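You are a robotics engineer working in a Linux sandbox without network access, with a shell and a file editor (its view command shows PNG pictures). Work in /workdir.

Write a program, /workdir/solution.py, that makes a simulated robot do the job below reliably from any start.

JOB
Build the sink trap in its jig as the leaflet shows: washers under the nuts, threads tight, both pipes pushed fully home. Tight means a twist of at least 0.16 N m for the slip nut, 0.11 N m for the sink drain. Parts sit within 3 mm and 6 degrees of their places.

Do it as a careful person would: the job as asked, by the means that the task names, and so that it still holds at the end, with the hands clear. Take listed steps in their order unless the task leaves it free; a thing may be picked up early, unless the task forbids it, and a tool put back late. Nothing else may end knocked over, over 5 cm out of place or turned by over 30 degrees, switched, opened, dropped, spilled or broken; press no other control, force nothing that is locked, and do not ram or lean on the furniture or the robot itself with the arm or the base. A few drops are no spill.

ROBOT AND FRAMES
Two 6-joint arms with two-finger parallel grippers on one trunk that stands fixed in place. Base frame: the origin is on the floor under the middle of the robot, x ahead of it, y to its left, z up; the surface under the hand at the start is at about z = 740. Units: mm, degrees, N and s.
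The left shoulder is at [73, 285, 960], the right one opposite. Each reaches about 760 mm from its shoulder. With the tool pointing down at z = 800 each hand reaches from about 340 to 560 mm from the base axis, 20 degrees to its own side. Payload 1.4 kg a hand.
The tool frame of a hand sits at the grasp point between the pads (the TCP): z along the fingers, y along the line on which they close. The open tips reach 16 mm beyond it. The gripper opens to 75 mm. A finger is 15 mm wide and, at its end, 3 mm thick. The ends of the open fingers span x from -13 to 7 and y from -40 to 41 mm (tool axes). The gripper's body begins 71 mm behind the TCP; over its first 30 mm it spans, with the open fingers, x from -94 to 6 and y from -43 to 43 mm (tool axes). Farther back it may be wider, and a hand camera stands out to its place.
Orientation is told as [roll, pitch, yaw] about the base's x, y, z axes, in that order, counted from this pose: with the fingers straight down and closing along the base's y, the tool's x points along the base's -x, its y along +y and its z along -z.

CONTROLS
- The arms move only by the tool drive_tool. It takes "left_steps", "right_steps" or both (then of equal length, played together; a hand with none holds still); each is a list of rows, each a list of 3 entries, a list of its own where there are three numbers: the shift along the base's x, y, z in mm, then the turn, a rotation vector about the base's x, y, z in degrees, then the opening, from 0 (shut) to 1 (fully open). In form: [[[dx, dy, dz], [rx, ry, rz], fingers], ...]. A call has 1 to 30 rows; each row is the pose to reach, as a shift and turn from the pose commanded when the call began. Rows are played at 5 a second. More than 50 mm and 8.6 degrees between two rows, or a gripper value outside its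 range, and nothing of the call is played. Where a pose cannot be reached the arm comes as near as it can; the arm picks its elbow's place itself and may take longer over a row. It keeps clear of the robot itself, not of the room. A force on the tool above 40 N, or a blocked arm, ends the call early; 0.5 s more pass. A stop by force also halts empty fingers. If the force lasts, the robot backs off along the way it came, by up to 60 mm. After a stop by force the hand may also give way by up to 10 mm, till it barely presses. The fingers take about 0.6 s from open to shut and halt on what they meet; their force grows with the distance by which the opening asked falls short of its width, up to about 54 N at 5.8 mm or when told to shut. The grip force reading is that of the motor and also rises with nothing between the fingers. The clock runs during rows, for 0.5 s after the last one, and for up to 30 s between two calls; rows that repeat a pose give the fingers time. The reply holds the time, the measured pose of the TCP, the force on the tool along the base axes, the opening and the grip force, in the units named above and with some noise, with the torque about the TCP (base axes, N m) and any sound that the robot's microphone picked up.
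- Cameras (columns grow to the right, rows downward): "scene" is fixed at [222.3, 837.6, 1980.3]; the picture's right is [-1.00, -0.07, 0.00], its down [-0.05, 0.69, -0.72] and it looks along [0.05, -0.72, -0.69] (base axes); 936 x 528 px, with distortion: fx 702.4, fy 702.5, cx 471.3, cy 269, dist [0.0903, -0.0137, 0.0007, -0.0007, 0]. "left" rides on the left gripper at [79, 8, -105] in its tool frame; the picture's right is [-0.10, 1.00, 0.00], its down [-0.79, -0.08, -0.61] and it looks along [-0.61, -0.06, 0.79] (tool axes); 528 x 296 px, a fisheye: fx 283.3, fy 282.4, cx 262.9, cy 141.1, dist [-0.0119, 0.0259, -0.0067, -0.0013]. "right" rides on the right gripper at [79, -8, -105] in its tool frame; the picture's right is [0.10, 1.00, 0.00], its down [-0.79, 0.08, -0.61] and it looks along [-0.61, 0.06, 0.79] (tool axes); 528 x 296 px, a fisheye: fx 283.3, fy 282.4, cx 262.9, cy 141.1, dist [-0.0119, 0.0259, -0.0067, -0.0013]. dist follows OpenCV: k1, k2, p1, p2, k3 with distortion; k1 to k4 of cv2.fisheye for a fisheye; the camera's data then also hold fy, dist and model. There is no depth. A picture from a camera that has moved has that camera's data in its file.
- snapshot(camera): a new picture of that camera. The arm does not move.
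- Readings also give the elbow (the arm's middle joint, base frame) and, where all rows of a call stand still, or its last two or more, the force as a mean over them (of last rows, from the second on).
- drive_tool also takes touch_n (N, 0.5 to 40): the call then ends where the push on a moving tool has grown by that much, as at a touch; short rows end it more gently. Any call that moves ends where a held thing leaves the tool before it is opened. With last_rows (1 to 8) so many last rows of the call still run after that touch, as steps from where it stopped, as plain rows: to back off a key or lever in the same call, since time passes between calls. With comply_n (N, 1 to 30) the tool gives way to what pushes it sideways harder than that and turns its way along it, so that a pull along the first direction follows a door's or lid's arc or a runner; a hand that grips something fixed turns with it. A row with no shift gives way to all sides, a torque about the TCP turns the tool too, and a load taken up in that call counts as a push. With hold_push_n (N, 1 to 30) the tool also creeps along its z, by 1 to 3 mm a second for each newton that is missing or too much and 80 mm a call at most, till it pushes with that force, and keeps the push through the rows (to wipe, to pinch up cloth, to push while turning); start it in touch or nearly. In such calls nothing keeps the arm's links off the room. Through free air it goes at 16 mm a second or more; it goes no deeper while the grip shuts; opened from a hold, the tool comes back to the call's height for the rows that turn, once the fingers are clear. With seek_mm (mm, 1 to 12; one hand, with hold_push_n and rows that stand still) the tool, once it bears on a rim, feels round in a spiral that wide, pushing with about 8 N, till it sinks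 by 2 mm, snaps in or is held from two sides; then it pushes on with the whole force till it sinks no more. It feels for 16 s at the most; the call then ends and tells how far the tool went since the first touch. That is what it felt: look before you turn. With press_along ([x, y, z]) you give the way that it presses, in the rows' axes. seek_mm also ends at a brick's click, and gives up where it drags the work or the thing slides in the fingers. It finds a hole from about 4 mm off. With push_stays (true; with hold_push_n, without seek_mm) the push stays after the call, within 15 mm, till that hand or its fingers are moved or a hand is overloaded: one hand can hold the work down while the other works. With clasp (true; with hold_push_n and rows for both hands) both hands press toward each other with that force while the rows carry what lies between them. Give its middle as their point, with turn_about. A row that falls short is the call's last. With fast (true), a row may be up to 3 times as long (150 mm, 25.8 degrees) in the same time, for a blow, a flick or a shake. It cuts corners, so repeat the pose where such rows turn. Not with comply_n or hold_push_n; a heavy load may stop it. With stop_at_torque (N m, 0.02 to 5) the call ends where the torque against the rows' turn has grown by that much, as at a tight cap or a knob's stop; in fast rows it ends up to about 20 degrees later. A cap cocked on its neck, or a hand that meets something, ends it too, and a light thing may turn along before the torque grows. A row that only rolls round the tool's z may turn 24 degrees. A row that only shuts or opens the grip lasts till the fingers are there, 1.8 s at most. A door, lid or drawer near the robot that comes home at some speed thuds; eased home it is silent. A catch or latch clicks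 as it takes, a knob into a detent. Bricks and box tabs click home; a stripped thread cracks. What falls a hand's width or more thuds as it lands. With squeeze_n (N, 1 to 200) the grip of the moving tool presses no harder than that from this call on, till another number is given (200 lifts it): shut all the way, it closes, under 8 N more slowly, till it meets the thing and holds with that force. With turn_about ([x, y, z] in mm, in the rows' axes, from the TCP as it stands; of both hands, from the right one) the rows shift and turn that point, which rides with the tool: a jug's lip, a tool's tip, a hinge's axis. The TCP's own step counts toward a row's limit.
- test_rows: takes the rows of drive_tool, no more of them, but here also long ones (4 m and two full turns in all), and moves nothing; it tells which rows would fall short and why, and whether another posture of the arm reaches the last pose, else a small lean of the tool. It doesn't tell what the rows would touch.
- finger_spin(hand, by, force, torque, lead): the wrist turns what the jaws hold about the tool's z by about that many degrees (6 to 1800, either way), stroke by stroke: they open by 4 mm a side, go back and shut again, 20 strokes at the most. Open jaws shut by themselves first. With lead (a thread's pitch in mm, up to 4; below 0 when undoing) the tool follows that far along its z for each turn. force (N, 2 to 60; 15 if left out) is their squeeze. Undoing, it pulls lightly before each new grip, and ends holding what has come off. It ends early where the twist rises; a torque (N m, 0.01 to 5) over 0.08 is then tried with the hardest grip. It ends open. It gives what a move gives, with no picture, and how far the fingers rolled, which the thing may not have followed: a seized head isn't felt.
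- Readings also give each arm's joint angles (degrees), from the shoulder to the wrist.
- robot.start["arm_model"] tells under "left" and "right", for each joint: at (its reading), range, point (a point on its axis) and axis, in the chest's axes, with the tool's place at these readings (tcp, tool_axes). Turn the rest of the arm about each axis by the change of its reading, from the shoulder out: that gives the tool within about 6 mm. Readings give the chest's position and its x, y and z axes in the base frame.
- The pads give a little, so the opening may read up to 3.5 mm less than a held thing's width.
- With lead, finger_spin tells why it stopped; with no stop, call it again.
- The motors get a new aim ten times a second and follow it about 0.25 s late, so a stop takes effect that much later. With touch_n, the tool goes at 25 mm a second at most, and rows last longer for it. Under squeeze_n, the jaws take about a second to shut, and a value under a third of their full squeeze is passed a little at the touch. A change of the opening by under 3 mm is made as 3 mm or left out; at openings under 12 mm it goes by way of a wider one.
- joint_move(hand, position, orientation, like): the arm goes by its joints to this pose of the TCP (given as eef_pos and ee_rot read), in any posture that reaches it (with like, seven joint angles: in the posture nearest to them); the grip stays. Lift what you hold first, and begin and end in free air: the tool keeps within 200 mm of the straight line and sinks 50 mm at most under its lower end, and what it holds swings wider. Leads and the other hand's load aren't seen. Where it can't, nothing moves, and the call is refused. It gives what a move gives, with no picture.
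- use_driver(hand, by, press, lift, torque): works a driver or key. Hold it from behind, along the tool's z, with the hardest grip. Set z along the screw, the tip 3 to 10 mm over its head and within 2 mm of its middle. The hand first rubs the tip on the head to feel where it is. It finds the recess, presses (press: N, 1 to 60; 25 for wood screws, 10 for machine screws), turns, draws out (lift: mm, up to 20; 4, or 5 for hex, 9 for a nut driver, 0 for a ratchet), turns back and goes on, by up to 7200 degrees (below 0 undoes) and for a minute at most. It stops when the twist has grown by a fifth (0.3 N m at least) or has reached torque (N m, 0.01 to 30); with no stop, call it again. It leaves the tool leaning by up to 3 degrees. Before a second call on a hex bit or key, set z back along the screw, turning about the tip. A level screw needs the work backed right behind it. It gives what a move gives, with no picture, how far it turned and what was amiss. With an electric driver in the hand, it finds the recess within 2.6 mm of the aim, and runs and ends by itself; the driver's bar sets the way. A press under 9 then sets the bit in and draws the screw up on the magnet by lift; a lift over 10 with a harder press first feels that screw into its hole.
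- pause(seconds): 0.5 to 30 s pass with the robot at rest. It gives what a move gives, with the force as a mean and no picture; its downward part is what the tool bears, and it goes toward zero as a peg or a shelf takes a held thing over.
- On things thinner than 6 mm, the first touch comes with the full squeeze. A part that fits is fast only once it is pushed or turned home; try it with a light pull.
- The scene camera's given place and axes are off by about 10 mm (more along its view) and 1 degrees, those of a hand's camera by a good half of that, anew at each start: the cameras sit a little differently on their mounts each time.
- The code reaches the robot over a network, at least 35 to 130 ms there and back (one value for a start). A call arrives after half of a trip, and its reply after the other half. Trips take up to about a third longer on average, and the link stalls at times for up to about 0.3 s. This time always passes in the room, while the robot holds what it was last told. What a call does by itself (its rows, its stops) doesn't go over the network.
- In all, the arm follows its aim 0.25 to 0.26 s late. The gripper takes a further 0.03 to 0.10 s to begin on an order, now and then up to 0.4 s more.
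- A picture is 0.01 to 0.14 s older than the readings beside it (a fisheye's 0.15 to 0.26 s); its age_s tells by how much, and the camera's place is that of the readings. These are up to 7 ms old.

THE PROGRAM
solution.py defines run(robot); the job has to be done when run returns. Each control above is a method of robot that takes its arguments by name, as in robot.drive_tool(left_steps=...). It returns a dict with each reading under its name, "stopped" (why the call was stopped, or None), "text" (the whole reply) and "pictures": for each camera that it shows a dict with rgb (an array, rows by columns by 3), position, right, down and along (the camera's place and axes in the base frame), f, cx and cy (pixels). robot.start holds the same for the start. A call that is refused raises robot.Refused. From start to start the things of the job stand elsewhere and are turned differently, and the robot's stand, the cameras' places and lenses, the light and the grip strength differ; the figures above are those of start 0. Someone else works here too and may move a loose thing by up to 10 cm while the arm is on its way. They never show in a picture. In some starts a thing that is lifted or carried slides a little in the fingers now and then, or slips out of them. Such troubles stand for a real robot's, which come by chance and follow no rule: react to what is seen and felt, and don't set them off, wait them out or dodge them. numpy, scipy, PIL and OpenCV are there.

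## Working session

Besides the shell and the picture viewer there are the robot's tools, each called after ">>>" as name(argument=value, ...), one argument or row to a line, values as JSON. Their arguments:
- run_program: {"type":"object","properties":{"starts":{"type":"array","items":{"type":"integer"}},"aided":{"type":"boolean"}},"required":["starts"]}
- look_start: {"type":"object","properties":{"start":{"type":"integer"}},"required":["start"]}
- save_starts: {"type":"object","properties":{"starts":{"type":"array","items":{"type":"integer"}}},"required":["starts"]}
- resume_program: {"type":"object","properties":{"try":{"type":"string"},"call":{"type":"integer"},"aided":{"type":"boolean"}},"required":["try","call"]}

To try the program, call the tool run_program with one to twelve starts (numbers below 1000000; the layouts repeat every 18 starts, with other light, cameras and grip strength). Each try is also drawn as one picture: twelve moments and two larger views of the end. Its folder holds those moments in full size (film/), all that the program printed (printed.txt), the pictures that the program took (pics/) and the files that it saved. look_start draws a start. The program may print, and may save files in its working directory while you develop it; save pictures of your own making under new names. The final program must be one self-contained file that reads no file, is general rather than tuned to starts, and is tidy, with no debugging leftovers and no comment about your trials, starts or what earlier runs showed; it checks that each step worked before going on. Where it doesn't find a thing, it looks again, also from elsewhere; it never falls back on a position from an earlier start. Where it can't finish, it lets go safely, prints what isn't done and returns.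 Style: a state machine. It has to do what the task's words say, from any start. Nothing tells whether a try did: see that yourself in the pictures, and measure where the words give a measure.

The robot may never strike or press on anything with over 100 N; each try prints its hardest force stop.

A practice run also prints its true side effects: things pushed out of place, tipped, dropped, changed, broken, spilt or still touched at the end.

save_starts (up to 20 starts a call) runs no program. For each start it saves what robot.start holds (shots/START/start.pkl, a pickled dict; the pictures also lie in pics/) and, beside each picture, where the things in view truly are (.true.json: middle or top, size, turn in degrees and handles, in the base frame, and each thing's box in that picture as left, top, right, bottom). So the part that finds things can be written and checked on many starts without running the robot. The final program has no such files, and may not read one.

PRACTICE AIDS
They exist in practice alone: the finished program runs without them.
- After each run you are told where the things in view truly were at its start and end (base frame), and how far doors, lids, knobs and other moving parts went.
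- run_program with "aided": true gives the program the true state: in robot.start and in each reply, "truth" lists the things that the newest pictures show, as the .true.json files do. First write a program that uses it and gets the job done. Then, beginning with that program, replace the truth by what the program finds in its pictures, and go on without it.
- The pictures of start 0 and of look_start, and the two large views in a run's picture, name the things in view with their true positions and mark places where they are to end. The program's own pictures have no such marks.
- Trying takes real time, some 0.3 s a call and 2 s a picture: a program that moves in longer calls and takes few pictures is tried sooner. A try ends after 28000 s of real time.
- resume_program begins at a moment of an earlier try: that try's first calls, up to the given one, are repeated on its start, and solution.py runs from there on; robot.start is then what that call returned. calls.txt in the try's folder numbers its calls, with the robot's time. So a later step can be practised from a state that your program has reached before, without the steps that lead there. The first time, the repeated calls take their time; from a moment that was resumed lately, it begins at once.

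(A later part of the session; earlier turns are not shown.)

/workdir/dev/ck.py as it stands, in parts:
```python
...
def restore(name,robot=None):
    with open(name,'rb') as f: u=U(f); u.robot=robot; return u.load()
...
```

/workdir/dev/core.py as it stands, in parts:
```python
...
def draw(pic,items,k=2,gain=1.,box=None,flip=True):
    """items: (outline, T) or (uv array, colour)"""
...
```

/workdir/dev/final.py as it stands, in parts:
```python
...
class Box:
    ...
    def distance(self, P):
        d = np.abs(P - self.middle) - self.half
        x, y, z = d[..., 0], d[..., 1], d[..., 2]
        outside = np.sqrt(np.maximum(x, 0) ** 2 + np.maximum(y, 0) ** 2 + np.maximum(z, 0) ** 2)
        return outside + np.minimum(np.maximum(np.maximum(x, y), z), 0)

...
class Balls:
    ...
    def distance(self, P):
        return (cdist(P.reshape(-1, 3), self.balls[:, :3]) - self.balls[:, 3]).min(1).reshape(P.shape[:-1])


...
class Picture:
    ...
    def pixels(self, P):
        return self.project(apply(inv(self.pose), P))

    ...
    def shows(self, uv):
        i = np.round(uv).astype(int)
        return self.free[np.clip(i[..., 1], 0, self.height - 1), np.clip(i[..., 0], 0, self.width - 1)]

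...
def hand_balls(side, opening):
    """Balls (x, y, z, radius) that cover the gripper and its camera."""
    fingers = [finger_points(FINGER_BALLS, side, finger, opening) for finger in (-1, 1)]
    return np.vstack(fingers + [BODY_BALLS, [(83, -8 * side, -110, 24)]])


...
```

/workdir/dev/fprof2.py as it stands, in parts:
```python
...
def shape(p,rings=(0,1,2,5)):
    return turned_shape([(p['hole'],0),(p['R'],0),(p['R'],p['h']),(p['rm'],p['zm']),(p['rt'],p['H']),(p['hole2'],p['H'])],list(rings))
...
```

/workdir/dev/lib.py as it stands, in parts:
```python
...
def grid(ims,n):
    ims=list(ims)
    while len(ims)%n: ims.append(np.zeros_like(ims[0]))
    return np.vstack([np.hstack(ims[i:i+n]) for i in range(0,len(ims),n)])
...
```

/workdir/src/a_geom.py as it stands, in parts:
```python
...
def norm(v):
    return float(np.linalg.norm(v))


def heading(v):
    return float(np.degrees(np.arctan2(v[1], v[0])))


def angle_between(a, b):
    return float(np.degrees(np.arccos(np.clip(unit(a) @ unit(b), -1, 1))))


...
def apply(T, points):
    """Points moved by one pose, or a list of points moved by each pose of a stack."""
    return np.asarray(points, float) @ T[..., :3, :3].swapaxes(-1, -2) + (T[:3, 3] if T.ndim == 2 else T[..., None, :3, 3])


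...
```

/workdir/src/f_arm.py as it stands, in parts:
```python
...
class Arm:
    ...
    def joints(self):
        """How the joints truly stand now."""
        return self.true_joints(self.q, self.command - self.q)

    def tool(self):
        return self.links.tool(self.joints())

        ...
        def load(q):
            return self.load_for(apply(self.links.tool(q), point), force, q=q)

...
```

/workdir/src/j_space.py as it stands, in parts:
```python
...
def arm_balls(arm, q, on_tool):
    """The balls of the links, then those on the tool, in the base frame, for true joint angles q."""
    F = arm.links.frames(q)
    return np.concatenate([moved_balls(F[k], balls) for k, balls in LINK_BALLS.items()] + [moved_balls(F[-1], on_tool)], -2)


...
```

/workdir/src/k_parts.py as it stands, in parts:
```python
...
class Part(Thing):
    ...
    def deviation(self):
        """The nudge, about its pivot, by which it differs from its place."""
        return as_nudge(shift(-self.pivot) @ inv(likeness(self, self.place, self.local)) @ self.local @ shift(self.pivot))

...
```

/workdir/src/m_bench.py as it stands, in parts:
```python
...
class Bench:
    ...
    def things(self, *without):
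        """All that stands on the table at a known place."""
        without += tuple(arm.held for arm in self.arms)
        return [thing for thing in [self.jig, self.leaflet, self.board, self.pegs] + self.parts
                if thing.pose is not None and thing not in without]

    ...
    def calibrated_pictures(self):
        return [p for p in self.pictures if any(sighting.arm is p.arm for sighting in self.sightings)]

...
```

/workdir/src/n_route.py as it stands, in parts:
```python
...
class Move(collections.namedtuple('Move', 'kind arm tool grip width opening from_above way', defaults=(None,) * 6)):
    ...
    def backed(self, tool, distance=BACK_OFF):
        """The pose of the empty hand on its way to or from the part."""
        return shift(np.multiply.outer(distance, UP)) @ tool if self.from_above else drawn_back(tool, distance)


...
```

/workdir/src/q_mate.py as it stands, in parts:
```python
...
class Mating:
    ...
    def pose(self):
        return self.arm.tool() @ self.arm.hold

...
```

```bash
cd /workdir; ls runs/077_start190/film | tr '\n' ' '; awk '$1>=1298 && $1<=1302' runs/077_start190/log.txt | cut -c1-200;  awk '$1>=1609 && $1<=1613' runs/077_start190/log.txt | cut -c1-200; cat src/j_space.py
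```

```text
00_0s.png 01_94s.png 02_163s.png 03_373s.png 04_578s.png 05_975s.png 06_1204s.png 07_1656s.png 08_2044s.png 09_2791s.png 10_3263s.png 11_3646s.png 1298 STOCK board:551,-471,747/0 flang:698,-364,748/0 gaske:521,-539,766/0 drain:694,-15,759/0 strai:428,-463,756/0
1298 STATE plan wall flange t=2554 cpu=276
1298 PLAN wall flange pick r z14 t37 j3=33 o17 above | pass>l z3 | pass>r z3 | place r z3 t73 j3=133 o17
1298 STATE handle wall flange t=2554 cpu=285
1299   path right 2 15 0.0
1300 STOPPED drive_tool stopped in row 29 (right hand): the arm was blocked; the commanded pose is now the measured one
1300 TROUBLE the right arm was stopped on its way
1300 STATE recover wall flange t=2576 cpu=287
1301 STOPPED drive_tool stopped in row 2 (right hand): the arm was blocked; the commanded pose is now the measured one
1302 STATE plan wall flange t=2580 cpu=287
1302 STATE search wall flange t=2580 cpu=287
1609 STOCK board:551,-471,747/0 flang:700,-365,748/0 gaske:521,-539,766/0 drain:694,-15,759/0 strai:428,-463,756/0
1609 STATE plan wall flange t=3234 cpu=320
1609 PLAN wall flange pick r z14 t37 j3=33 o17 above | put r z14 t37 j3=125 o17
1609 STATE handle wall flange t=3234 cpu=322
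1610   path right 3 15 0.0
1612 STOPPED drive_tool stopped in row 30 (right hand): the arm was blocked; the commanded pose is now the measured one
1612 TROUBLE the right arm was stopped on its way
1612 STATE recover wall flange t=3256 cpu=325
1613 STATE plan wall flange t=3256 cpu=325
1613 STATE search wall flange t=3256 cpu=325


# ---------------------------------------------------------------- keeping clear of things

FAR, ROOMY = 40.0, 22.0
LEVERS = np.radians([650.0, 600.0, 450.0, 260.0, 200.0, 110.0])  # mm that the hand moves for a degree of each joint
LINK_BALLS = {1: [(0, 0, 80, 42), (0, 0, 140, 40), (0, 0, 200, 40), (0, 0, 264, 46)],
              2: [(-45, 0, 55, 40), (-60, 0, 105, 36), (-60, 0, 150, 36), (-60, 0, 195, 36), (-60, 0, 245, 46)],
              3: [(0, 0, 37, 40), (0, 0, 74, 46)]}
TRUNK = Thing('trunk', Shape([Box((-90, -440, 805), (168, 440, 905)), Box((-110, -65, 890), (20, 65, 1600))], (0, 0, 900), 700, 5.0),
              pose=IDENTITY)


def moved_balls(T, balls):
    balls = np.asarray(balls, float)
    P = apply(T, balls[:, :3])
    return np.concatenate([P, np.broadcast_to(balls[:, 3:], P.shape[:-1] + (1,))], -1)


def load_balls(thing, hold):
    """Balls that cover a thing held at pose `hold` in the tool's frame."""
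    P = thing.shape.surface(14.0 if thing.shape.radius > 40 else 10.0)
    return moved_balls(hold, np.hstack([P, np.ones((len(P), 1))]))


def tool_balls(arm, opening=None):
    """Balls, in the tool's frame, that cover the hand and what it holds now."""
    balls = hand_balls(arm.side, arm.opening if opening is None else opening)
    return balls if arm.held is None else np.vstack([balls, load_balls(arm.held, arm.hold)])


def arm_balls(arm, q, on_tool):
    """The balls of the links, then those on the tool, in the base frame, for true joint angles q."""
    F = arm.links.frames(q)
    return np.concatenate([moved_balls(F[k], balls) for k, balls in LINK_BALLS.items()] + [moved_balls(F[-1], on_tool)], -2)


def ball_thing(balls):
    middle = balls[:, :3].mean(0)
    radius = np.max(np.linalg.norm(balls[:, :3] - middle, axis=1) + balls[:, 3])
    return Thing('arm', Shape([Balls(balls)], middle, radius, 2.0), pose=IDENTITY)


def ball_things(balls):
    """An arm's balls as two obstacles: its links and its hand."""
    return [ball_thing(group) for group in np.split(balls, [sum(map(len, LINK_BALLS.values()))])]


def gaps_to_each(balls, things):
    """The least distance, up to FAR, from each set of balls to the table and to each of the things."""
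    P, r = balls[..., :3], balls[..., 3]
    each = [np.min(P[..., 2] - TABLE_Z - r, -1)]
    for thing in things:
        gap, near = np.full(r.shape, FAR), np.linalg.norm(P - thing.middle, axis=-1) - r < thing.shape.radius + FAR
        if near.any():
            gap[near] = thing.distance(P[near]) - r[near]
        each.append(gap.min(-1))
    return np.minimum(each, FAR)


def gaps(balls, things):
    return gaps_to_each(balls, things).min(0)


def ball_gap(some, others):
    some, others = some.reshape(-1, 4), others.reshape(-1, 4)
    return (cdist(some[:, :3], others[:, :3]) - some[:, 3:] - others[:, 3]).min()


def travel(a, b):
    """A measure, in mm, of the way between two sets of joint angles."""
    return np.linalg.norm((np.asarray(b) - a) * LEVERS, axis=-1)


def cheapest_route(start, moves, is_goal, effort=2500):
    """Best-first search that tests a move only once it looks best. Returns the moves' details, or None.

    moves(state) yields (cost, estimate of the rest, next state, test); test() gives None or (further cost, detail).
    """
    order = itertools.count()
    heap, reached = [(0.0, next(order), 0.0, start, None, [])], set()
    while heap and effort > 0:
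        estimate, _, cost, state, test, route = heapq.heappop(heap)
        if state in reached:
            continue
        if test is not None:
            effort -= 1
            result = test()
            if result is not None:
                heapq.heappush(heap, (estimate + result[0], next(order), cost + result[0], state, None, route + [result[1]]))
        elif is_goal(state):
            return route
        else:
            reached.add(state)
            for step, rest, following, test in moves(state):
                heapq.heappush(heap, (cost + step + rest, next(order), cost + step, following, test, route))
    return None


def find_path(arm, start, goal, on_tool, things, room, slope, chance, peril=None):
    """Joint angles to pass through from start to goal, keeping `room` from all things.

    From those that are nearer than that at one of the ends, the way has to draw off at least at this slope.
    With peril(joint angles), the way is to be low in that as well as short.
    """
    ends = np.array([start, goal])
    tight = gaps_to_each(arm_balls(arm, ends, on_tool), things) - 1.5
    tools = arm.links.tool(ends)
    retreats = ((30, 0), (60, 0), (0, 50), (40, 40), (110, 0), (80, 60), (170, 50))
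    backed = [shift(0, 0, up) @ tools @ shift(0, 0, -back) for up, back in retreats]
    if peril:
        between = arm.links.tool(np.linspace(start, goal, 8))
        lowest = np.min(moved_balls(between, on_tool) @ [0, 0, 1, -1.0], -1)
        backed += [shift(np.outer(TABLE_Z + height - lowest, UP)) @ between for height in (100, 125, 160, 220)]
    homes = [[q[0], *HOME[1:]] for q in ends] + [[q[0], -25, 90, *q[3:]] for q in ends]
    centres = np.vstack([ends, homes])
    scattered = centres[chance.integers(len(centres), size=60)] + chance.normal(size=(60, 6)) * [15, 15, 15, 20, 20, 30]
    vias = np.vstack([arm.links.joints(np.vstack(backed)), homes, scattered])
    vias = vias[joint_margin(vias) > 3]
    nodes = np.vstack([ends, vias[gaps(arm_balls(arm, vias, on_tool), things) > room]])

    def test(i, j):
        Q = np.linspace(nodes[i], nodes[j], int(travel(nodes[i], nodes[j]) / 12) + 2)
        needed = np.minimum(room, np.min(tight[..., None] + slope * travel(ends[:, None], Q), 1))
        return (0.0, nodes[j]) if np.all(gaps_to_each(arm_balls(arm, Q, on_tool), things) > needed) else None

    def moves(i):
        weights = 0.3 + peril(np.linspace(nodes[i], nodes, 5)).mean(0) if peril else 1.0
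        for j, (step, rest) in enumerate(zip(weights * travel(nodes[i], nodes), travel(nodes[1], nodes))):
            yield step + 40, rest, j, functools.partial(test, i, j)

    return cheapest_route(0, moves, lambda i: i == 1, 700 if peril else 300)


def outward(azimuth, tilt, roll=0.0):
    """Orientation of a tool that leans from straight down toward an azimuth."""
    return rot_z(azimuth) @ rot_y(-np.asarray(tilt, float)) @ TOOL_DOWN @ rot_z(roll)


def viewpoints(arm, target, near, far, dip, chance, count=2500):
    """True joint angles at which the camera sees a target `dip` degrees beyond the fingertips, and their ranges."""
    R = outward(heading(target - arm.links.base) + chance.uniform(-55, 55, count), chance.uniform(-25, 45, count),
                chance.uniform(-45, 45, count))
    ranges = chance.uniform(near, far, count)
    seen = apply(arm.seat @ rot_x(dip), ranges[:, None] * UP)
    Q = arm.links.joints(shift(target) @ R @ shift(-seen))
    usable = (joint_margin(Q) > 4) & (Q[:, 2] > STRETCHED)
    return Q[usable], ranges[usable]
```

```bash
cd /workdir; cat src/n_route.py; cd dev; python - <<'E'
import cv2
a=cv2.imread('../runs/077_start190/film/11_3646s.png'); print(a.shape)
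h,w=a.shape[:2]; cv2.imwrite('v.png',cv2.resize(a[int(h*.1):int(h*.75),int(w*.15):int(w*.7)],None,fx=1.6,fy=1.6))
E
```

```text
# ---------------------------------------------------------------- how a part gets from where it is to where it goes

BACK_OFF, LIFT = 45.0, 30.0


class Move(collections.namedtuple('Move', 'kind arm tool grip width opening from_above way', defaults=(None,) * 6)):
    def is_strained(self):
        """Whether it is a pick with the arm all but stretched out."""
        return self.kind == 'pick' and self.arm.links.joints(self.tool)[2] < STRETCHED

    def backed(self, tool, distance=BACK_OFF):
        """The pose of the empty hand on its way to or from the part."""
        return shift(np.multiply.outer(distance, UP)) @ tool if self.from_above else drawn_back(tool, distance)


def posture_cost(q, least=5.0):
    """How awkward joint angles are; infinite within `least` degrees of a limit."""
    margin = joint_margin(q)
    cost = (2 * np.maximum(15 - margin, 0) + 0.6 * np.maximum(80 - q[..., 2], 0) + 1.2 * np.maximum(62 - q[..., 2], 0)
            + 4 * np.maximum(44 - q[..., 2], 0) + 0.2 * np.abs(q[..., 4] - 90) + 0.04 * np.abs(q[..., 5]))
    return np.where(margin > least, cost, np.inf)


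def drawn_back(tool, distance=BACK_OFF):
    return tool @ shift(np.multiply.outer(distance, -UP))


class Route:
    """Plans the picks, hand-overs and rests on the table that bring one part home, or out of the way.

    slack is by how many mm and degrees it may fall short of the usual clearances; at its utmost, picks may be strained.
    """
    PICK, PASS, PUT, DOUBT = 30.0, 110.0, 70.0, 12.0
    SLACKS = (0.0, 2.5, 4.4, 4.5)

    def __init__(self, bench, part, aside=False, ignoring=(), supposing=(), slack=0.0):
        self.bench, self.part, self.aside, self.slack = bench, part, aside, slack
        self.things = bench.things(part, *ignoring) + [TRUNK, *supposing]
        self.grips, self.widths, self.costs = part.grips, part.widths, part.grip_costs
        self.holder = bench.holder(part)
        if self.holder:
            self.grips = np.concatenate([self.grips, [inv(self.holder.hold)]])
            self.widths, self.costs = np.append(self.widths, self.holder.width), np.append(self.costs, 0.0)
        self.rests = self.resting_places() + [part.pose]
        self.goal = part.goal()
        self.homing = {arm: self.homing_costs(arm) for arm in bench.arms}

    def plan(self):
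        start = (self.holder, len(self.grips) - 1) if self.holder else (None, -1)
        return cheapest_route(start, self.moves, lambda state: state == 'home' or (self.aside and state[0] is None and state[1] >= 0))

    def resting_places(self):
        part, places = self.part, []
        for spot in self.bench.free_spots(part, self.aside):
            for tilt in part.tilts[:1] if part.is_round else part.tilts:
                yaws = range(0, 360, 45) if tilt % 180 else [0]
                places += [shift(spot) @ rot_z(yaw) @ part.resting(tilt) for yaw in yaws]
        return places

    def is_held(self, arm, g):
        """Whether this is the grip that the arm has now, which is judged more mildly."""
        return self.holder is arm and g == len(self.grips) - 1

    # -- what is in reach

    def reach_costs(self, arm, pose, away, g=slice(None), turned=IDENTITY):
        """Costs, by grip and spin, of holding the part at a pose, moving it by `away` and drawing the hand back."""
        tools = pose @ self.part.spins @ self.grips[g][..., None, :, :]
        least = 2.0 if self.is_held(arm, g) else 5.0 - self.slack
        cost = posture_cost(arm.links.joints(tools), least)
        usable = np.isfinite(cost)
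        further = [shift(away) @ tools[usable], drawn_back(tools[usable])]
        if turned is not IDENTITY:
            further.append(pose @ turned @ inv(pose) @ tools[usable])
        cost[usable] = (cost[usable] + sum(posture_cost(arm.links.joints(T), least) for T in further)) / (1 + len(further))
        return tools, cost

    def homing_cost(self, arm, g=slice(None)):
        """As reach_costs, for the part's place; grips are dearer the less the camera sees of the joint."""
        part = self.part
        tools, cost = self.reach_costs(arm, self.goal, -part.run * self.goal[:3, :3] @ part.way, g, part.turned)
        seen = apply(inv(self.grips[g] @ arm.seat), [part.in_sight])[..., 0, :]
        off = np.degrees(np.arctan2(np.abs(seen[..., :2]), seen[..., 2:]))
        unseen = 3 * np.maximum(off - [30, 20], 0) + 25 * np.maximum(off - [45, 28.5], 0)
        aslant = np.degrees(np.arccos(np.clip(np.abs(self.grips[g][..., :3, 2] @ part.way), 0, 1)))
        return tools, cost + (unseen.sum(-1) + 0.4 * np.maximum(aslant - 25, 0) + self.costs[g])[..., None]

    def homing_costs(self, arm):
        costs = self.homing_cost(arm)[1].min(1)
        if self.holder is arm:
            costs[-1] = self.homing_cost(arm, len(costs) - 1)[1].min()
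        return costs + (np.inf if self.aside else 0.0)

    def estimate(self, arm):
        """For each grip, a guess of the cost still to come."""
        best = min(costs.min() for costs in self.homing.values())
        return np.full(len(self.grips), self.PUT) if self.aside else np.minimum(self.homing[arm], best + self.PASS + 25)

    # -- what has room

    def room_for(self, move, pose, away, least):
        """Test a grip on the part at a pose. Returns a cost and the move with the best way to come or go, or None."""
        arm, tool, width = move.arm, move.tool, move.width
        things = self.things + self.bench.parked_arm(arm.other)
        carried = arm.links.joints(shift(np.outer([0, 0.3, 0.6, 1], away)) @ tool)
        if gaps(arm_balls(arm, carried, hand_balls(arm.side, width + 3)), things).min() < least:
            return None
        resting, lifted = gaps(arm_balls(arm, carried[[0, -1]], load_balls(self.part, inv(tool) @ pose)), things)
        if lifted < (min(1.0, resting + 5) - self.slack if move.kind == 'pick' else 1.0):
            return None
        things, options = things + [Thing('itself', self.part.shape, pose=pose)], []
        for from_above in (False, True)[:2 if move.kind == 'pick' else 1]:
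            empty = arm.links.joints(move._replace(from_above=from_above).backed(tool, np.linspace(0, BACK_OFF, 7)))
            for play in (22, 14, 8) if joint_margin(empty).min() > 1 else ():
                opening = min(width + play, FULL_OPENING)
                balls = arm_balls(arm, empty, hand_balls(arm.side, opening))
                gap = gaps(balls, things)
                bulk = gaps(balls[:, balls[0, :, 3] > 7], things).min() if gap.min() > least and gap[-1] > 8 else -np.inf
                if bulk > 4 - 2 * self.slack:
                    cost = 4 * max(5 - gap.min(), 0) + 3 * max(12 - bulk, 0) + 0.5 * (22 - play) + 15 * from_above
                    options.append((cost, move._replace(opening=opening, from_above=from_above)))
            if any(cost < 25 for cost, _ in options):
                break
        return min(options, key=lambda option: option[0], default=None)

    def test(self, kind, arm, g, pose):
        away = LIFT * UP if kind != 'place' else -self.part.run * pose[:3, :3] @ self.part.way
        tools, costs = self.homing_cost(arm, g) if kind == 'place' else self.reach_costs(arm, pose, away, g)
        least_cost, costs = costs.min(), costs + self.bench.distaste(arm, arm.links.joints(tools))
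        results, least = [], -2.5 if self.is_held(arm, g) else 0.7 - self.slack
        for s in np.argsort(costs)[:18:1 if self.part.is_round and kind == 'pick' else 3]:
            move = Move(kind, arm, tools[s], inv(pose) @ tools[s] if kind == 'pick' else self.grips[g], self.widths[g])
            allowed = np.isfinite(costs[s]) and (self.slack == self.SLACKS[-1] or not move.is_strained())
            room = self.room_for(move, pose, away, least) if allowed else None
            if room:
                results.append((costs[s] - least_cost + room[0] - self.DOUBT, room[1]))
                if room[0] < 15 or len(results) > 3:
                    break
        return min(results, key=lambda result: result[0], default=None)

    def test_pass(self, giver, g, h):
        """Find where the giver, with grip g, can hold out the part for the other hand to take with grip h."""
        taker, options = giver.other, []
        openings = [min(self.widths[k] + 20, FULL_OPENING) for k in (g, h)]
        for spin in self.part.spins[::3]:
            across = inv(self.grips[g]) @ spin @ self.grips[h]
            backs = np.linspace(0, BACK_OFF, 4)
            apart = min(ball_gap(moved_balls(drawn_back(across, backs), hand_balls(taker.side, openings[1])),
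                                 hand_balls(giver.side, self.widths[g])),
                        ball_gap(moved_balls(drawn_back(IDENTITY, backs), hand_balls(giver.side, openings[0])),
                                 moved_balls(across, hand_balls(taker.side, self.widths[h]))))
            if apart > 5:
                tools, costs = self.bench.meeting_places(giver)
                costs = costs + posture_cost(taker.links.joints(tools @ across), 8) + 3 * max(14 - apart, 0)
                options += [(costs[i], tools[i], across, spin) for i in np.argsort(costs)[:10] if np.isfinite(costs[i])]
        for cost, tool, across, spin in sorted(options, key=lambda option: option[0])[:14]:
            giving, taking = giver.links.joints(drawn_back(tool, backs)), taker.links.joints(drawn_back(tool @ across, backs))
            if min(joint_margin(giving).min(), joint_margin(taking).min()) < 5:
                continue
            load = load_balls(self.part, inv(self.grips[g]))
            first, second = arm_balls(giver, giving, hand_balls(giver.side, 75)), arm_balls(taker, taking, hand_balls(taker.side, 75))
            bulky = first[0, :, 3] > 20
            if (min(gaps(balls, self.things).min() for balls in (first, second, moved_balls(tool, load))) > 30
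                    and min(ball_gap(first[:, bulky], second[0]), ball_gap(second[:, bulky], first[0])) > 20):
                return cost - 25 - self.DOUBT, Move('pass', taker, tool, spin @ self.grips[h], self.widths[h], openings[1])
        return None

    def moves(self, state):
        arm, k = state
        if arm is None:
            for arm in self.bench.arms:
                costs, rest = self.reach_costs(arm, self.rests[k], LIFT * UP)[1].min(1) + self.costs, self.estimate(arm)
                for g in np.flatnonzero(np.isfinite(costs[:len(self.part.grips)])):
                    yield self.PICK + costs[g] + self.DOUBT, rest[g], (arm, g), functools.partial(self.test, 'pick', arm, g, self.rests[k])
            return
        if np.isfinite(self.homing[arm][k]):
            yield self.homing[arm][k] + self.DOUBT, 0.0, 'home', functools.partial(self.test, 'place', arm, k, self.goal)
        if (self.part.passable or self.slack > 4) and not self.aside:
            rest = self.estimate(arm.other)[:len(self.part.grips)]
            for h in np.argsort(rest + self.bench.chance.uniform(0, 30, len(rest)))[:150]:
                if np.isinf(self.homing[arm.other][h]) or self.can_place(arm.other, h):
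                    yield self.PASS + 25 + self.costs[h] + self.DOUBT, rest[h], (arm.other, h), functools.partial(self.test_pass, arm, k, h)
        rest = 0.0 if self.aside else self.PICK + min(self.estimate(arm).min(), self.estimate(arm.other).min()) + 25
        costs = self.reach_costs(arm, np.array(self.rests[:-1])[:, None], LIFT * UP, k)[1].min(1) if len(self.rests) > 1 else []
        for r in np.flatnonzero(np.isfinite(costs)):
            yield self.PUT + costs[r] + self.DOUBT, rest, (None, r), functools.partial(self.test, 'put', arm, k, self.rests[r])

    @functools.lru_cache(maxsize=None)
    def can_place(self, arm, g):
        return self.test('place', arm, g, self.goal) is not None


def find_route(bench, part, aside=False, ignoring=()):
    routes = (Route(bench, part, aside, ignoring, slack=slack).plan() for slack in Route.SLACKS)
    return next(filter(None, routes), None)


def drag_ways(bench, part, length=70.0):
    """The clear ways over the table that bring a part nearer to a free spot, with how much nearer."""
    ways, spots = apply(rot_z(np.arange(0.0, 360.0, 15.0)), [(length, 0, 0)])[:, 0], bench.free_spots(part, True)
    if not spots:
        return []
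    gains = cdist([part.middle], spots).min() - cdist(part.middle + ways, spots).min(1)
    swept = shift(np.multiply.outer(np.linspace(0, 1, 8), ways) + 4 * UP) @ part.pose
    room = gaps_to_each(load_balls(part, swept), bench.things(part))[1:]
    clear = np.all(room > np.minimum(room[:, :1] - 0.5, 8), (0, 1))
    return [(way, gain) for way, gain in zip(ways[clear], gains[clear]) if gain > 0.3 * length]


def find_drag(bench, part, count=60000):
    """A move that sets the shut fingertips into a flat ring which cannot well be picked up, and draws it away; or None."""
    height = 2 * part.shape.middle[2]
    if part.shape not in (NUT, FLANGE, WASHER, GASKET) or abs(part.pose[2, 2]) < 0.95 or part.middle[2] > TABLE_Z + height:
        return None
    ways, chance, options = drag_ways(bench, part), bench.chance, []
    for arm in bench.arms:
        things, balls = bench.obstacles(arm, part, as_parked=True), hand_balls(arm.side, 0.0)
        tilts, tips = chance.uniform(0, 62, count), chance.uniform([-6, -6, -8], [6, 6, -4.5], (count, 3))
        turns = outward(heading(part.middle - arm.links.base) + chance.uniform(-60, 60, count), tilts, chance.uniform(-120, 120, count))
        tools = shift(part.middle + height / 2 * UP + tips) @ turns @ shift(-np.array(FINGERTIP))
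        Q = arm.links.joints(tools)
        costs = posture_cost(Q) + 0.5 * tilts + bench.distaste(arm, Q)
        usable = np.flatnonzero(np.isfinite(costs))[:6000]
        tools, costs = tools[usable], costs[usable]
        coming = shift(np.outer((0, 5, 10, 20), UP))[:, None] @ tools
        free = gaps(moved_balls(coming, balls), [Thing('itself', part.shape, pose=part.pose)]).min(0)
        room = gaps(moved_balls(tools, balls), things)
        costs += np.where((free > 1.5) & (room > 1.5), 5 * np.maximum(4 - free, 0) + 4 * np.maximum(8 - room, 0), np.inf)
        for k in np.argsort(costs)[:min(25, np.isfinite(costs).sum())]:
            for way, gain in ways:
                steps = np.vstack([np.outer((0, 0.3, 0.6, 1), way), np.outer((0.3, 0.6, 1), BACK_OFF * UP), [way + LIFT * UP]])
                Q = arm.links.joints(shift(steps) @ tools[k])
                if joint_margin(Q).min() > 3 and gaps(arm_balls(arm, Q, balls), things).min() > 1.0:
                    options.append((costs[k] - gain, Move('drag', arm, tools[k], inv(part.pose) @ tools[k], 0.0, 0.0, True, way)))
    return min(options, key=lambda option: option[0], default=(None, None))[1]


def will_be_barred(bench, part):
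    """Whether the trap, as it will stand when the part's turn comes, would keep both hands from it."""
    earlier = bench.parts[:bench.parts.index(part)]
    trap = [Thing(other.name, other.shape, pose=shift(beside) @ other.goal()) for other in earlier
            for beside in np.outer((-8, 8), bench.jig.pose[:3, 0] + bench.jig.pose[:3, 1])]
    return bool(earlier) and not Route(bench, part, True, earlier, trap).plan()
(400, 640, 3)
```

View /workdir/dev/v.png

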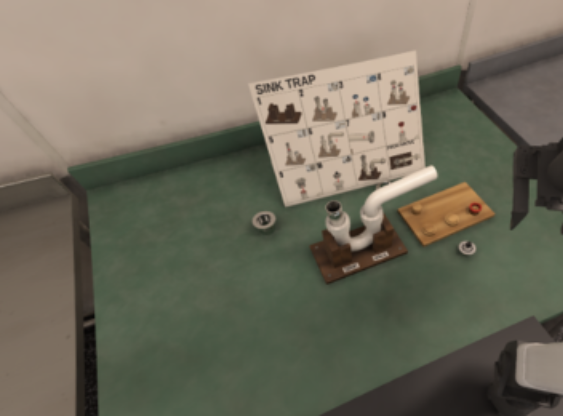

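```bash
cd /workdir/dev; cat > t16.py <<'E'
from ck import *
d='/workdir/runs/077_start190'
for n,m in ((1298,1300),(1609,1612),(1777,1779)):
    job,_=restore(glob.glob(d+'/ck_%d_handle.pkl'%n)[0]); b=job.bench; mv=job.move; arm=mv.arm
    q=arm.links.joints(mv.backed(mv.tool)); print(n,mv.kind,'goal q',q.round(),'tool',mv.backed(mv.tool)[:3,3].round(),'tilt %d'%angle_between(mv.tool[:3,2],-UP),mv.way)
    job2,_=restore(glob.glob(d+'/ck_%d_*.pkl'%m)[0]); a2=job2.bench.arms[1]
    for name,qq in (('goal',q),('stuck',a2.joints())):
        balls=arm_balls(arm,qq,hand_balls(arm.side,mv.opening)); out=[]
        for t in b.things():
            g=t.distance(balls[:,:3])-balls[:,3]
            if g.min()<30: out.append('%s %.0f ball %d r%d at %s'%(t.name,g.min(),g.argmin(),balls[g.argmin(),3],balls[g.argmin(),:3].round()))
        print('  ',name,qq.round(),arm.links.tool(qq)[:3,3].round(),out)
print('jig',b.jig.pose[:3,3],heading(b.jig.pose[:3,0]),'leaflet',b.leaflet.pose[:3,3],heading(b.leaflet.pose[:3,0]),'roll',b.parts[0].deviation())
for f in sorted(glob.glob('/workdir/shots/*/pics/*scene*.true.json'))[:1]: print(f,[t for t in json.load(open(f)) if 'leaf' in t['name']])
E
python t16.py; ls /workdir/shots | tr '\n' ' '; ls /workdir/shots/10 /workdir/shots/10/pics 2>/dev/null | tr '\n' ' '
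```

```text
1298 pick goal q [-4. 76. 28. 39. 98. 11.] tool [ 694. -363.  804.] tilt 37 None
   goal [-4. 76. 28. 39. 98. 11.] [ 694. -363.  804.] ['jig 19 ball 82 r24 at [ 565. -330.  840.]', 'wall arm 28 ball 10 r46 at [ 631. -343.  962.]']
   stuck [-17.  82.  24.  28.  83. -48.] [ 715. -516.  800.] ['leaflet 14 ball 38 r1 at [ 713. -484.  773.]']
1609 pick goal q [-6. 76. 29. 38. 91.  1.] tool [ 696. -364.  804.] tilt 37 None
   goal [-6. 76. 29. 38. 91.  1.] [ 696. -364.  804.] ['wall arm 25 ball 10 r46 at [ 630. -356.  962.]']
   stuck [ 23.  72.  24.  35.  88. -85.] [721. -67. 911.] []
1777 pick goal q [-5. 75. 31. 38. 98. 11.] tool [ 692. -369.  804.] tilt 37 None
   goal [-5. 75. 31. 38. 98. 11.] [ 692. -369.  804.] ['jig 23 ball 82 r24 at [ 563. -334.  840.]', 'wall arm 25 ball 10 r46 at [ 629. -348.  962.]']
   stuck [-10.  65.  25.   1.  85. -25.] [ 793. -438. 1081.] []
jig [ 537.19 -211.71  740.07] -88.39407678681333 leaflet [ 728.14 -284.34  740.  ] -94.7721549533713 roll [-0.21  0.13  0.69 -0.9  -4.6   1.1 ]
0 1 10 1000 1001 1002 1003 1004 1005 11 12 13 14 15 16 17 18 19 2 20 21 22 23 28 29 3 4 5 500006 500007 500008 500009 500010 500011 6 7 8 9 /workdir/shots/10: pics start.pkl  /workdir/shots/10/pics: 000_left.json 000_left.png 000_left.true.json 000_right.json 000_right.png 000_right.true.json 000_scene.json 000_scene.png 000_scene.true.json Traceback (most recent call last):
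  File "/workdir/dev/t16.py", line 14, in <module>
    for f in sorted(glob.glob('/workdir/shots/*/pics/*scene*.true.json'))[:1]: print(f,[t for t in json.load(open(f)) if 'leaf' in t['name']])
                                                                                                                                   ~^^^^^^^^
TypeError: string indices must be integers, not 'str'
```

```bash
cd /workdir/dev; grep -n "STRETCHED\|JOINT_LOW" ../src/e_kin.py; sed -n '/^def joint_margin/,/^$/p' ../src/e_kin.py; grep -h "STOPPED.*blocked;" ../runs/07[0-7]*/log.txt | wc -l; grep -l "STOPPED.*blocked;" ../runs/0[67]*/log.txt; python - <<'E'
import json,glob
j=json.load(open('/workdir/shots/10/pics/000_scene.true.json')); print(j.keys())
for k,v in j.items():
    if isinstance(v,list): print([t for t in v if isinstance(t,dict) and ('leaf' in t['name'] or 'jig' in t['name'])])
E
```

```text
6:JOINT_LOW = np.array([-148.0, -88.0, 22.0, -88.0, 3.0, -118.0])
8:STRETCHED = 41.0  # the elbow's angle below which the arm follows its commands poorly
85:    return np.minimum(q - JOINT_LOW, JOINT_HIGH - q).min(-1)
def joint_margin(q):
    return np.minimum(q - JOINT_LOW, JOINT_HIGH - q).min(-1)

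19
../runs/070_start95/log.txt
../runs/070_start96/log.txt
../runs/070_start98/log.txt
../runs/072_start113/log.txt
../runs/073_start167/log.txt
../runs/077_start181/log.txt
../runs/077_start185/log.txt
../runs/077_start188/log.txt
../runs/077_start190/log.txt
../runs/077_start191/log.txt
dict_keys(['time_s', 'things'])
[]
```

```bash
cd /workdir/dev; grep -h -B2 -A2 "STOPPED.*blocked;" ../runs/077_start1{81,85,88,91}/log.txt ../runs/073_start167/log.txt | cut -c1-130 | head -50; python - <<'E'
import json,glob
for f in sorted(glob.glob('/workdir/shots/*/pics/*.true.json')):
    t=[t for t in json.load(open(f))['things'] if 'leaf' in t['name']]
    if t: print(f,t); break
print([t['name'] for t in json.load(open(f))['things']])
E
```

```text
910 push 16.0 False [ 0. -0. 12.] [-0.13 -0.14 -0.03] -0.42 [ 1.8 -2.3 -0.9  0.9  0.5 -1. ]
911 #gauge r jig 0.00/1 bend 1.00/13 washer 0.00/1 washer 0.00/0 nut 0.85/151 nut 0.00/6 tailpiece 0.81/129 drift [-0.1 -0.   0.1 
912 STOPPED drive_tool stopped in row 5 (right hand): the arm was blocked; the commanded pose is now the measured one
912 push 20.0 False [-1. -0.  3.] [-0.15  0.09 -0.01] 0.25 [-3.2 -0.5 -3.4 -0.3  1.  -0.1]
913 SOUND heard snap
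--
1364 #gauge l jig 0.89/129 bend 0.91/111 washer 0.00/2 washer 0.87/39 nut 0.71/154 nut 0.86/174 tailpiece 0.88/108 drift [-0.  -0.
1365 push 12.0 True [ 2.  1. 13.] [ 0.   -0.06  0.02] -1.15 [-0.1 -0.  -0.3  0.1 -0.  -0. ]
1366 STOPPED drive_tool stopped in row 4 (left hand): the arm was blocked; the commanded pose is now the measured one
1366 push 16.0 True [-0.  1.  3.] [-0.01  0.07  0.  ] -1.15 [-2.8 -0.6 -2.7  0.1  0.6 -0.1]
1367 #gauge l jig 0.43/142 bend 0.30/125 washer 0.00/1 washer 0.75/36 nut 0.23/142 nut 0.48/166 tailpiece 0.33/81 drift [-0.1  0.2
--
1474 push 8.0 True [ 1.  0. 10.] [0.53 0.09 0.03] -2.01 [ 2.4  1.1  3.   0.1 -0.9  0. ]
1475 #gauge r jig 0.43/336 bend 0.22/27 washer 0.00/0 washer 0.00/0 nut 0.72/50 nut 0.37/35 tailpiece 0.68/72 arm 0.93/80 drift [-
1476 STOPPED drive_tool stopped in row 4 (right hand): the arm was blocked; the commanded pose is now the measured one
1476 push 12.0 True [-1. -1.  4.] [0.1  0.17 0.06] -1.77 [-3.4 -0.9 -5.3 -0.4  1.   0. ]
1477 SOUND heard snap
--
718 push 20.0 False [ 0.  1. 14.] [-0.39 -0.02  0.02] 2.7 [ 0.1  0.1 -0.3 -0.  -0.   0. ]
719 push 24.0 False [ 2.  2. 15.] [-0.45  0.02  0.  ] 2.7 [-0.2  1.  -0.5 -0.1 -0.1  0.2]
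720 STOPPED drive_tool stopped in row 7 (right hand): the arm was blocked; the commanded pose is now the measured one
720 push 28.0 False [-3. -1.  5.] [-0.3   0.12 -0.06] 2.7 [-2.2 -1.9 -4.2 -0.7  0.6  0.2]
721 STOPPED drive_tool stopped in row 8 (right hand): the arm was blocked; the commanded pose is now the measured one
721 SOUND heard snap
721 push 32.0 False [-2.  0.  4.] [-0.25  0.09 -0.05] 2.7 [-0.9 -0.3 -5.4 -1.5  1.   0.5]
--
945 #gauge l jig 0.90/61 bend 0.96/77 washer 0.00/0 washer 0.48/31 nut 0.78/131 nut 0.85/144 tailpiece 0.89/61 drift [-0.  -0.   0
946 push 4.0 True [-3.  3.  5.] [-0.07 -0.03 -0.01] -0.42 [ 1.8  0.6  3.  -0.1 -0.4  0.1]
947 STOPPED drive_tool stopped in row 4 (left hand): the arm was blocked; the commanded pose is now the measured one
947 push 8.0 True [-0.  0.  1.] [0.   0.06 0.02] -0.42 [ 0.5  0.1 -0.2  0.  -0.1  0. ]
948 #gauge l jig 0.93/59 bend 0.99/77 washer 0.00/0 washer 0.42/31 nut 0.76/132 nut 0.85/146 tailpiece 0.89/63 drift [ 0.  -0.  -0
949 STOPPED drive_tool stopped in row 7 (left hand): the arm was blocked; the commanded pose is now the measured one
949 push 12.0 True [-1.  1.  2.] [0.05 0.11 0.04] -0.52 [ 0.1  0.2 -0.5  0.2 -0.1  0.2]
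950 push 16.0 False [ 2. -1.  4.] [0.03 0.17 0.03] -0.52 [ 2.   2.2 -0.2  0.5 -0.3  0.3]
--
896 #gauge l jig 0.95/58 bend 0.86/63 washer 0.00/3 washer 0.96/25 nut 0.66/148 nut 0.85/171 tailpiece 0.81/130 drift [-0.1 -0.   
897 push 12.0 True [ 0.  2. 15.] [ 0.03  0.02 -0.01] -0.24 [ 1.   1.9 -0.2  0.  -0.2  0.1]
898 STOPPED drive_tool stopped in row 4 (left hand): the arm was blocked; the commanded pose is now the measured one
898 push 16.0 True [-1.  0.  4.] [-0.01  0.08 -0.02] -0.24 [-0.4  1.7 -1.9  0.   0.2  0.2]
899 #gauge l jig 0.93/57 bend 0.93/61 washer 0.00/3 washer 0.96/25 nut 0.76/150 nut 0.87/171 tailpiece 0.83/126 drift [-0.  -0.1 -
900 push 20.0 False [-2.  1. -1.] [-0.04 -0.04  0.  ] -0.6 [0.1 0.  0.3 0.  0.  0. ]
901 push 24.0 False [-2.  0.  2.] [-0.04  0.04  0.01] -0.6 [ 0.5  0.5 -0.1  0.   0.1  0. ]
902 STOPPED drive_tool stopped in row 9 (left hand): the arm was blocked; the commanded pose is now the measured one
902 SOUND heard snap
902 push 28.0 False [-2.  0.  5.] [-0.03  0.11 -0.06] -0.6 [-0.5  0.5 -2.7 -0.2  0.7  0.2]
--
1040 push 8.0 True [ 1.  0. 10.] [ 0.51 -0.06  0.03] -1.09 [ 2.3  0.7  1.9  0.3 -1.   0.1]
1041 #gauge r jig 0.47/363 bend 0.32/38 washer 0.00/2 washer 0.00/0 nut 0.62/47 nut 0.45/38 tailpiece 0.61/59 arm 1.00/82 drift [-
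1042 STOPPED drive_tool stopped in row 4 (right hand): the arm was blocked; the commanded pose is now the measured one
1042 push 12.0 True [-1. -1.  2.] [0.1  0.13 0.02] -1.15 [-2.9 -1.1 -5.3 -0.6  0.6 -0.1]
['trap bend', 'slip washer', 'slip washer', 'wall flange', 'tailpiece gasket', 'drain strainer', 'slip nut', 'slip nut', 'chrome tailpiece', 'wall arm', 'sink drain', 'peg board']
```

```bash
cd /workdir/dev; cat > t17.py <<'E'
from ck import *
ims=[]
for s in range(180,192):
    d='/workdir/runs/077_start%d'%s; job,_=restore(glob.glob(d+'/ck_*_take_stock.pkl')[0]); b=job.bench
    if b.leaflet.pose is None: print(s,None); continue
    L=inv(b.jig.pose)@b.leaflet.pose; print(s,L[:2,3].round(),'%.1f'%heading(L[:3,0]),len(b.calibrated_pictures()),end=' | ')
    if s in (180,183,186,190):
        C=apply(b.leaflet.pose,[(-210,0,0),(210,0,0)])
        for c in C:
            ps=[p for p in b.calibrated_pictures() if p.shows(p.pixels(c+20*BALL_POINTS)).all()]
            if not ps: continue
            p=min(ps,key=lambda p:norm(p.pose[:3,3]-c)); F=apply(b.leaflet.pose,LEAFLET_FACE)
            pts=np.vstack([np.linspace(F[i],F[(i+1)%4],60) for i in range(4)])
            im=draw(p,[(p.pixels(pts),(255,0,0))],2,box=(p.pixels(c),150,130)); ims.append(im[...,::-1])
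cv2.imwrite('v.png',grid(ims,4))
E
python t17.py
```

```text
180 [-32. 224.] 14.1 29 | 181 [-145.  202.] -5.7 29 | 182 [ 86. 192.] -2.2 29 | 183 [-120.  154.] 0.2 29 | 184 [-117.  226.] -6.0 29 | 185 [135.  87.] 3.6 29 | 186 [ 23. 222.] 7.8 29 | 187 [ 47. 210.] 2.2 29 | 188 [  2. 162.] -0.4 29 | 189 [ 35. 168.] 5.5 29 | 190 [ 78. 189.] -6.4 29 | 191 [ 81. 221.] 15.0 29 | 
```

View /workdir/dev/v.png

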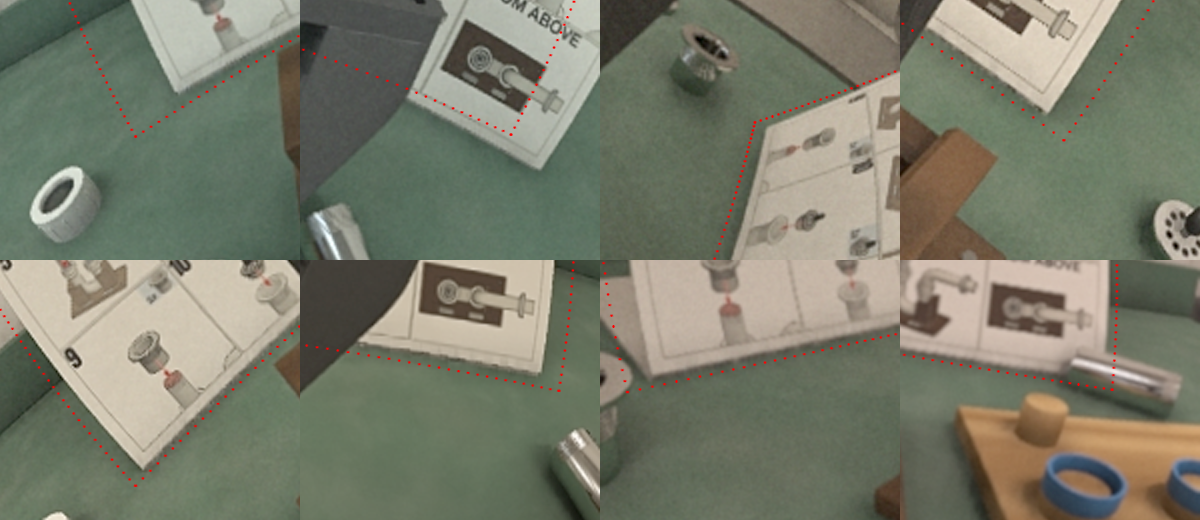

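```bash
cd /workdir; ls; wc -l src/*; ls dev; diff -r src bak/src_077 && echo same
```

```text
bak
dev
pics
runs
shots
solution.py
src
src_070.tgz
start0
   144 src/a_geom.py
   188 src/b_shapes.py
   266 src/c_vision.py
    57 src/d_hand.py
    96 src/e_kin.py
   286 src/f_arm.py
    68 src/g_models.py
   108 src/h_calibrate.py
   231 src/i_find.py
   148 src/j_space.py
   141 src/k_parts.py
   395 src/m_bench.py
   245 src/n_route.py
   101 src/o_gauge.py
   209 src/p_handle.py
   537 src/q_mate.py
   359 src/r_job.py
  3579 total
__pycache__
a.txt
arm1.py
arm2.py
b.txt
brief.sh
build.py
cache0.pkl
cache1.pkl
cache10.pkl
cache11.pkl
cache12.pkl
cache13.pkl
cache14.pkl
cache15.pkl
cache16.pkl
cache17.pkl
cache2.pkl
cache3.pkl
cache4.pkl
cache5.pkl
cache6.pkl
cache7.pkl
cache8.pkl
cache9.pkl
cal7.pkl
cal7.py
cal8.py
cem0.py
cem1.py
ck.py
col0.py
core.py
dev_solution.py
dim1.py
ed.py
exp.py
f.sh
final.py
find0.py
find1.py
fing.pkl
fing0.py
fing1.py
g.py
gz.py
head.txt
jig0.py
jig1.py
jig2.py
jigT.pkl
jigT2.pkl
lag.txt
last.sh
leaf0.py
lib.py
log.txt
mem.py
mkb.py
ortho0.py
ov.py
ov0.png
ov1.png
ov2.png
parts1.py
plan0.py
plan15.pkl
plan17.pkl
plan2.pkl
plan7.pkl
plan9.pkl
rec.py
reg.py
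rob.py
rp.py
sh.sh
sheet.py
states.py
survey0.py
t1.py
t10.py
t11.py
t12.py
t13.py
t14.py
t15.py
t16.py
t17.py
t2.py
t3.py
t4.py
t5.py
t6.py
t7.py
t8.py
t9.py
t_align.py
t_mock.py
t_path.py
tap0.py
thr.pkl
thr0.py
thumbs.py
tp.py
truth.py
v.png
v1.py
why.py
x_nut.py
same
```

```bash
cd /workdir/src; grep -n -i "leaflet" *.py
```

```text
g_models.py:66:LEAFLET = Shape([(Box((-225, 0, 0), (225, 150, 340)), rot_x(-30))], (0, 150, 110), 300, 3.0)
g_models.py:67:LEAFLET_FACE = apply(rot_x(-33), [(-222, 0, 0), (222, 0, 0), (222, 0, 340), (-222, 0, 340)])
i_find.py:110:def find_leaflet(pictures, jig):
i_find.py:111:    """The pose of the leaflet's lower edge."""
k_parts.py:110:    """The parts in the leaflet's order."""
m_bench.py:17:        self.leaflet = Thing('leaflet', LEAFLET)
m_bench.py:27:        return [thing for thing in [self.jig, self.leaflet, self.board, self.pegs] + self.parts
m_bench.py:40:        """The first part of the leaflet that is not done."""
m_bench.py:149:        things = self.things(self.leaflet, self.pegs, *without) + [ball_thing(hand)]
m_bench.py:153:        """Class a picture's pixels by colour, leaving out the white of the leaflet, the jig's labels and the robot."""
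m_bench.py:157:        for thing, faces in ((self.jig, JIG_LABELS), (self.leaflet, [LEAFLET_FACE])):
m_bench.py:236:        self.leaflet.pose = find_leaflet(self.calibrated_pictures(), self.jig.pose)
m_bench.py:294:        others = self.things(self.leaflet, thing)
m_bench.py:374:        for thing in self.things(self.jig, self.leaflet, self.pegs, *[part for part in self.parts if part.fitted]):
r_job.py:80:        """Turn to the next part of the leaflet, or to one that lies in its way."""
```

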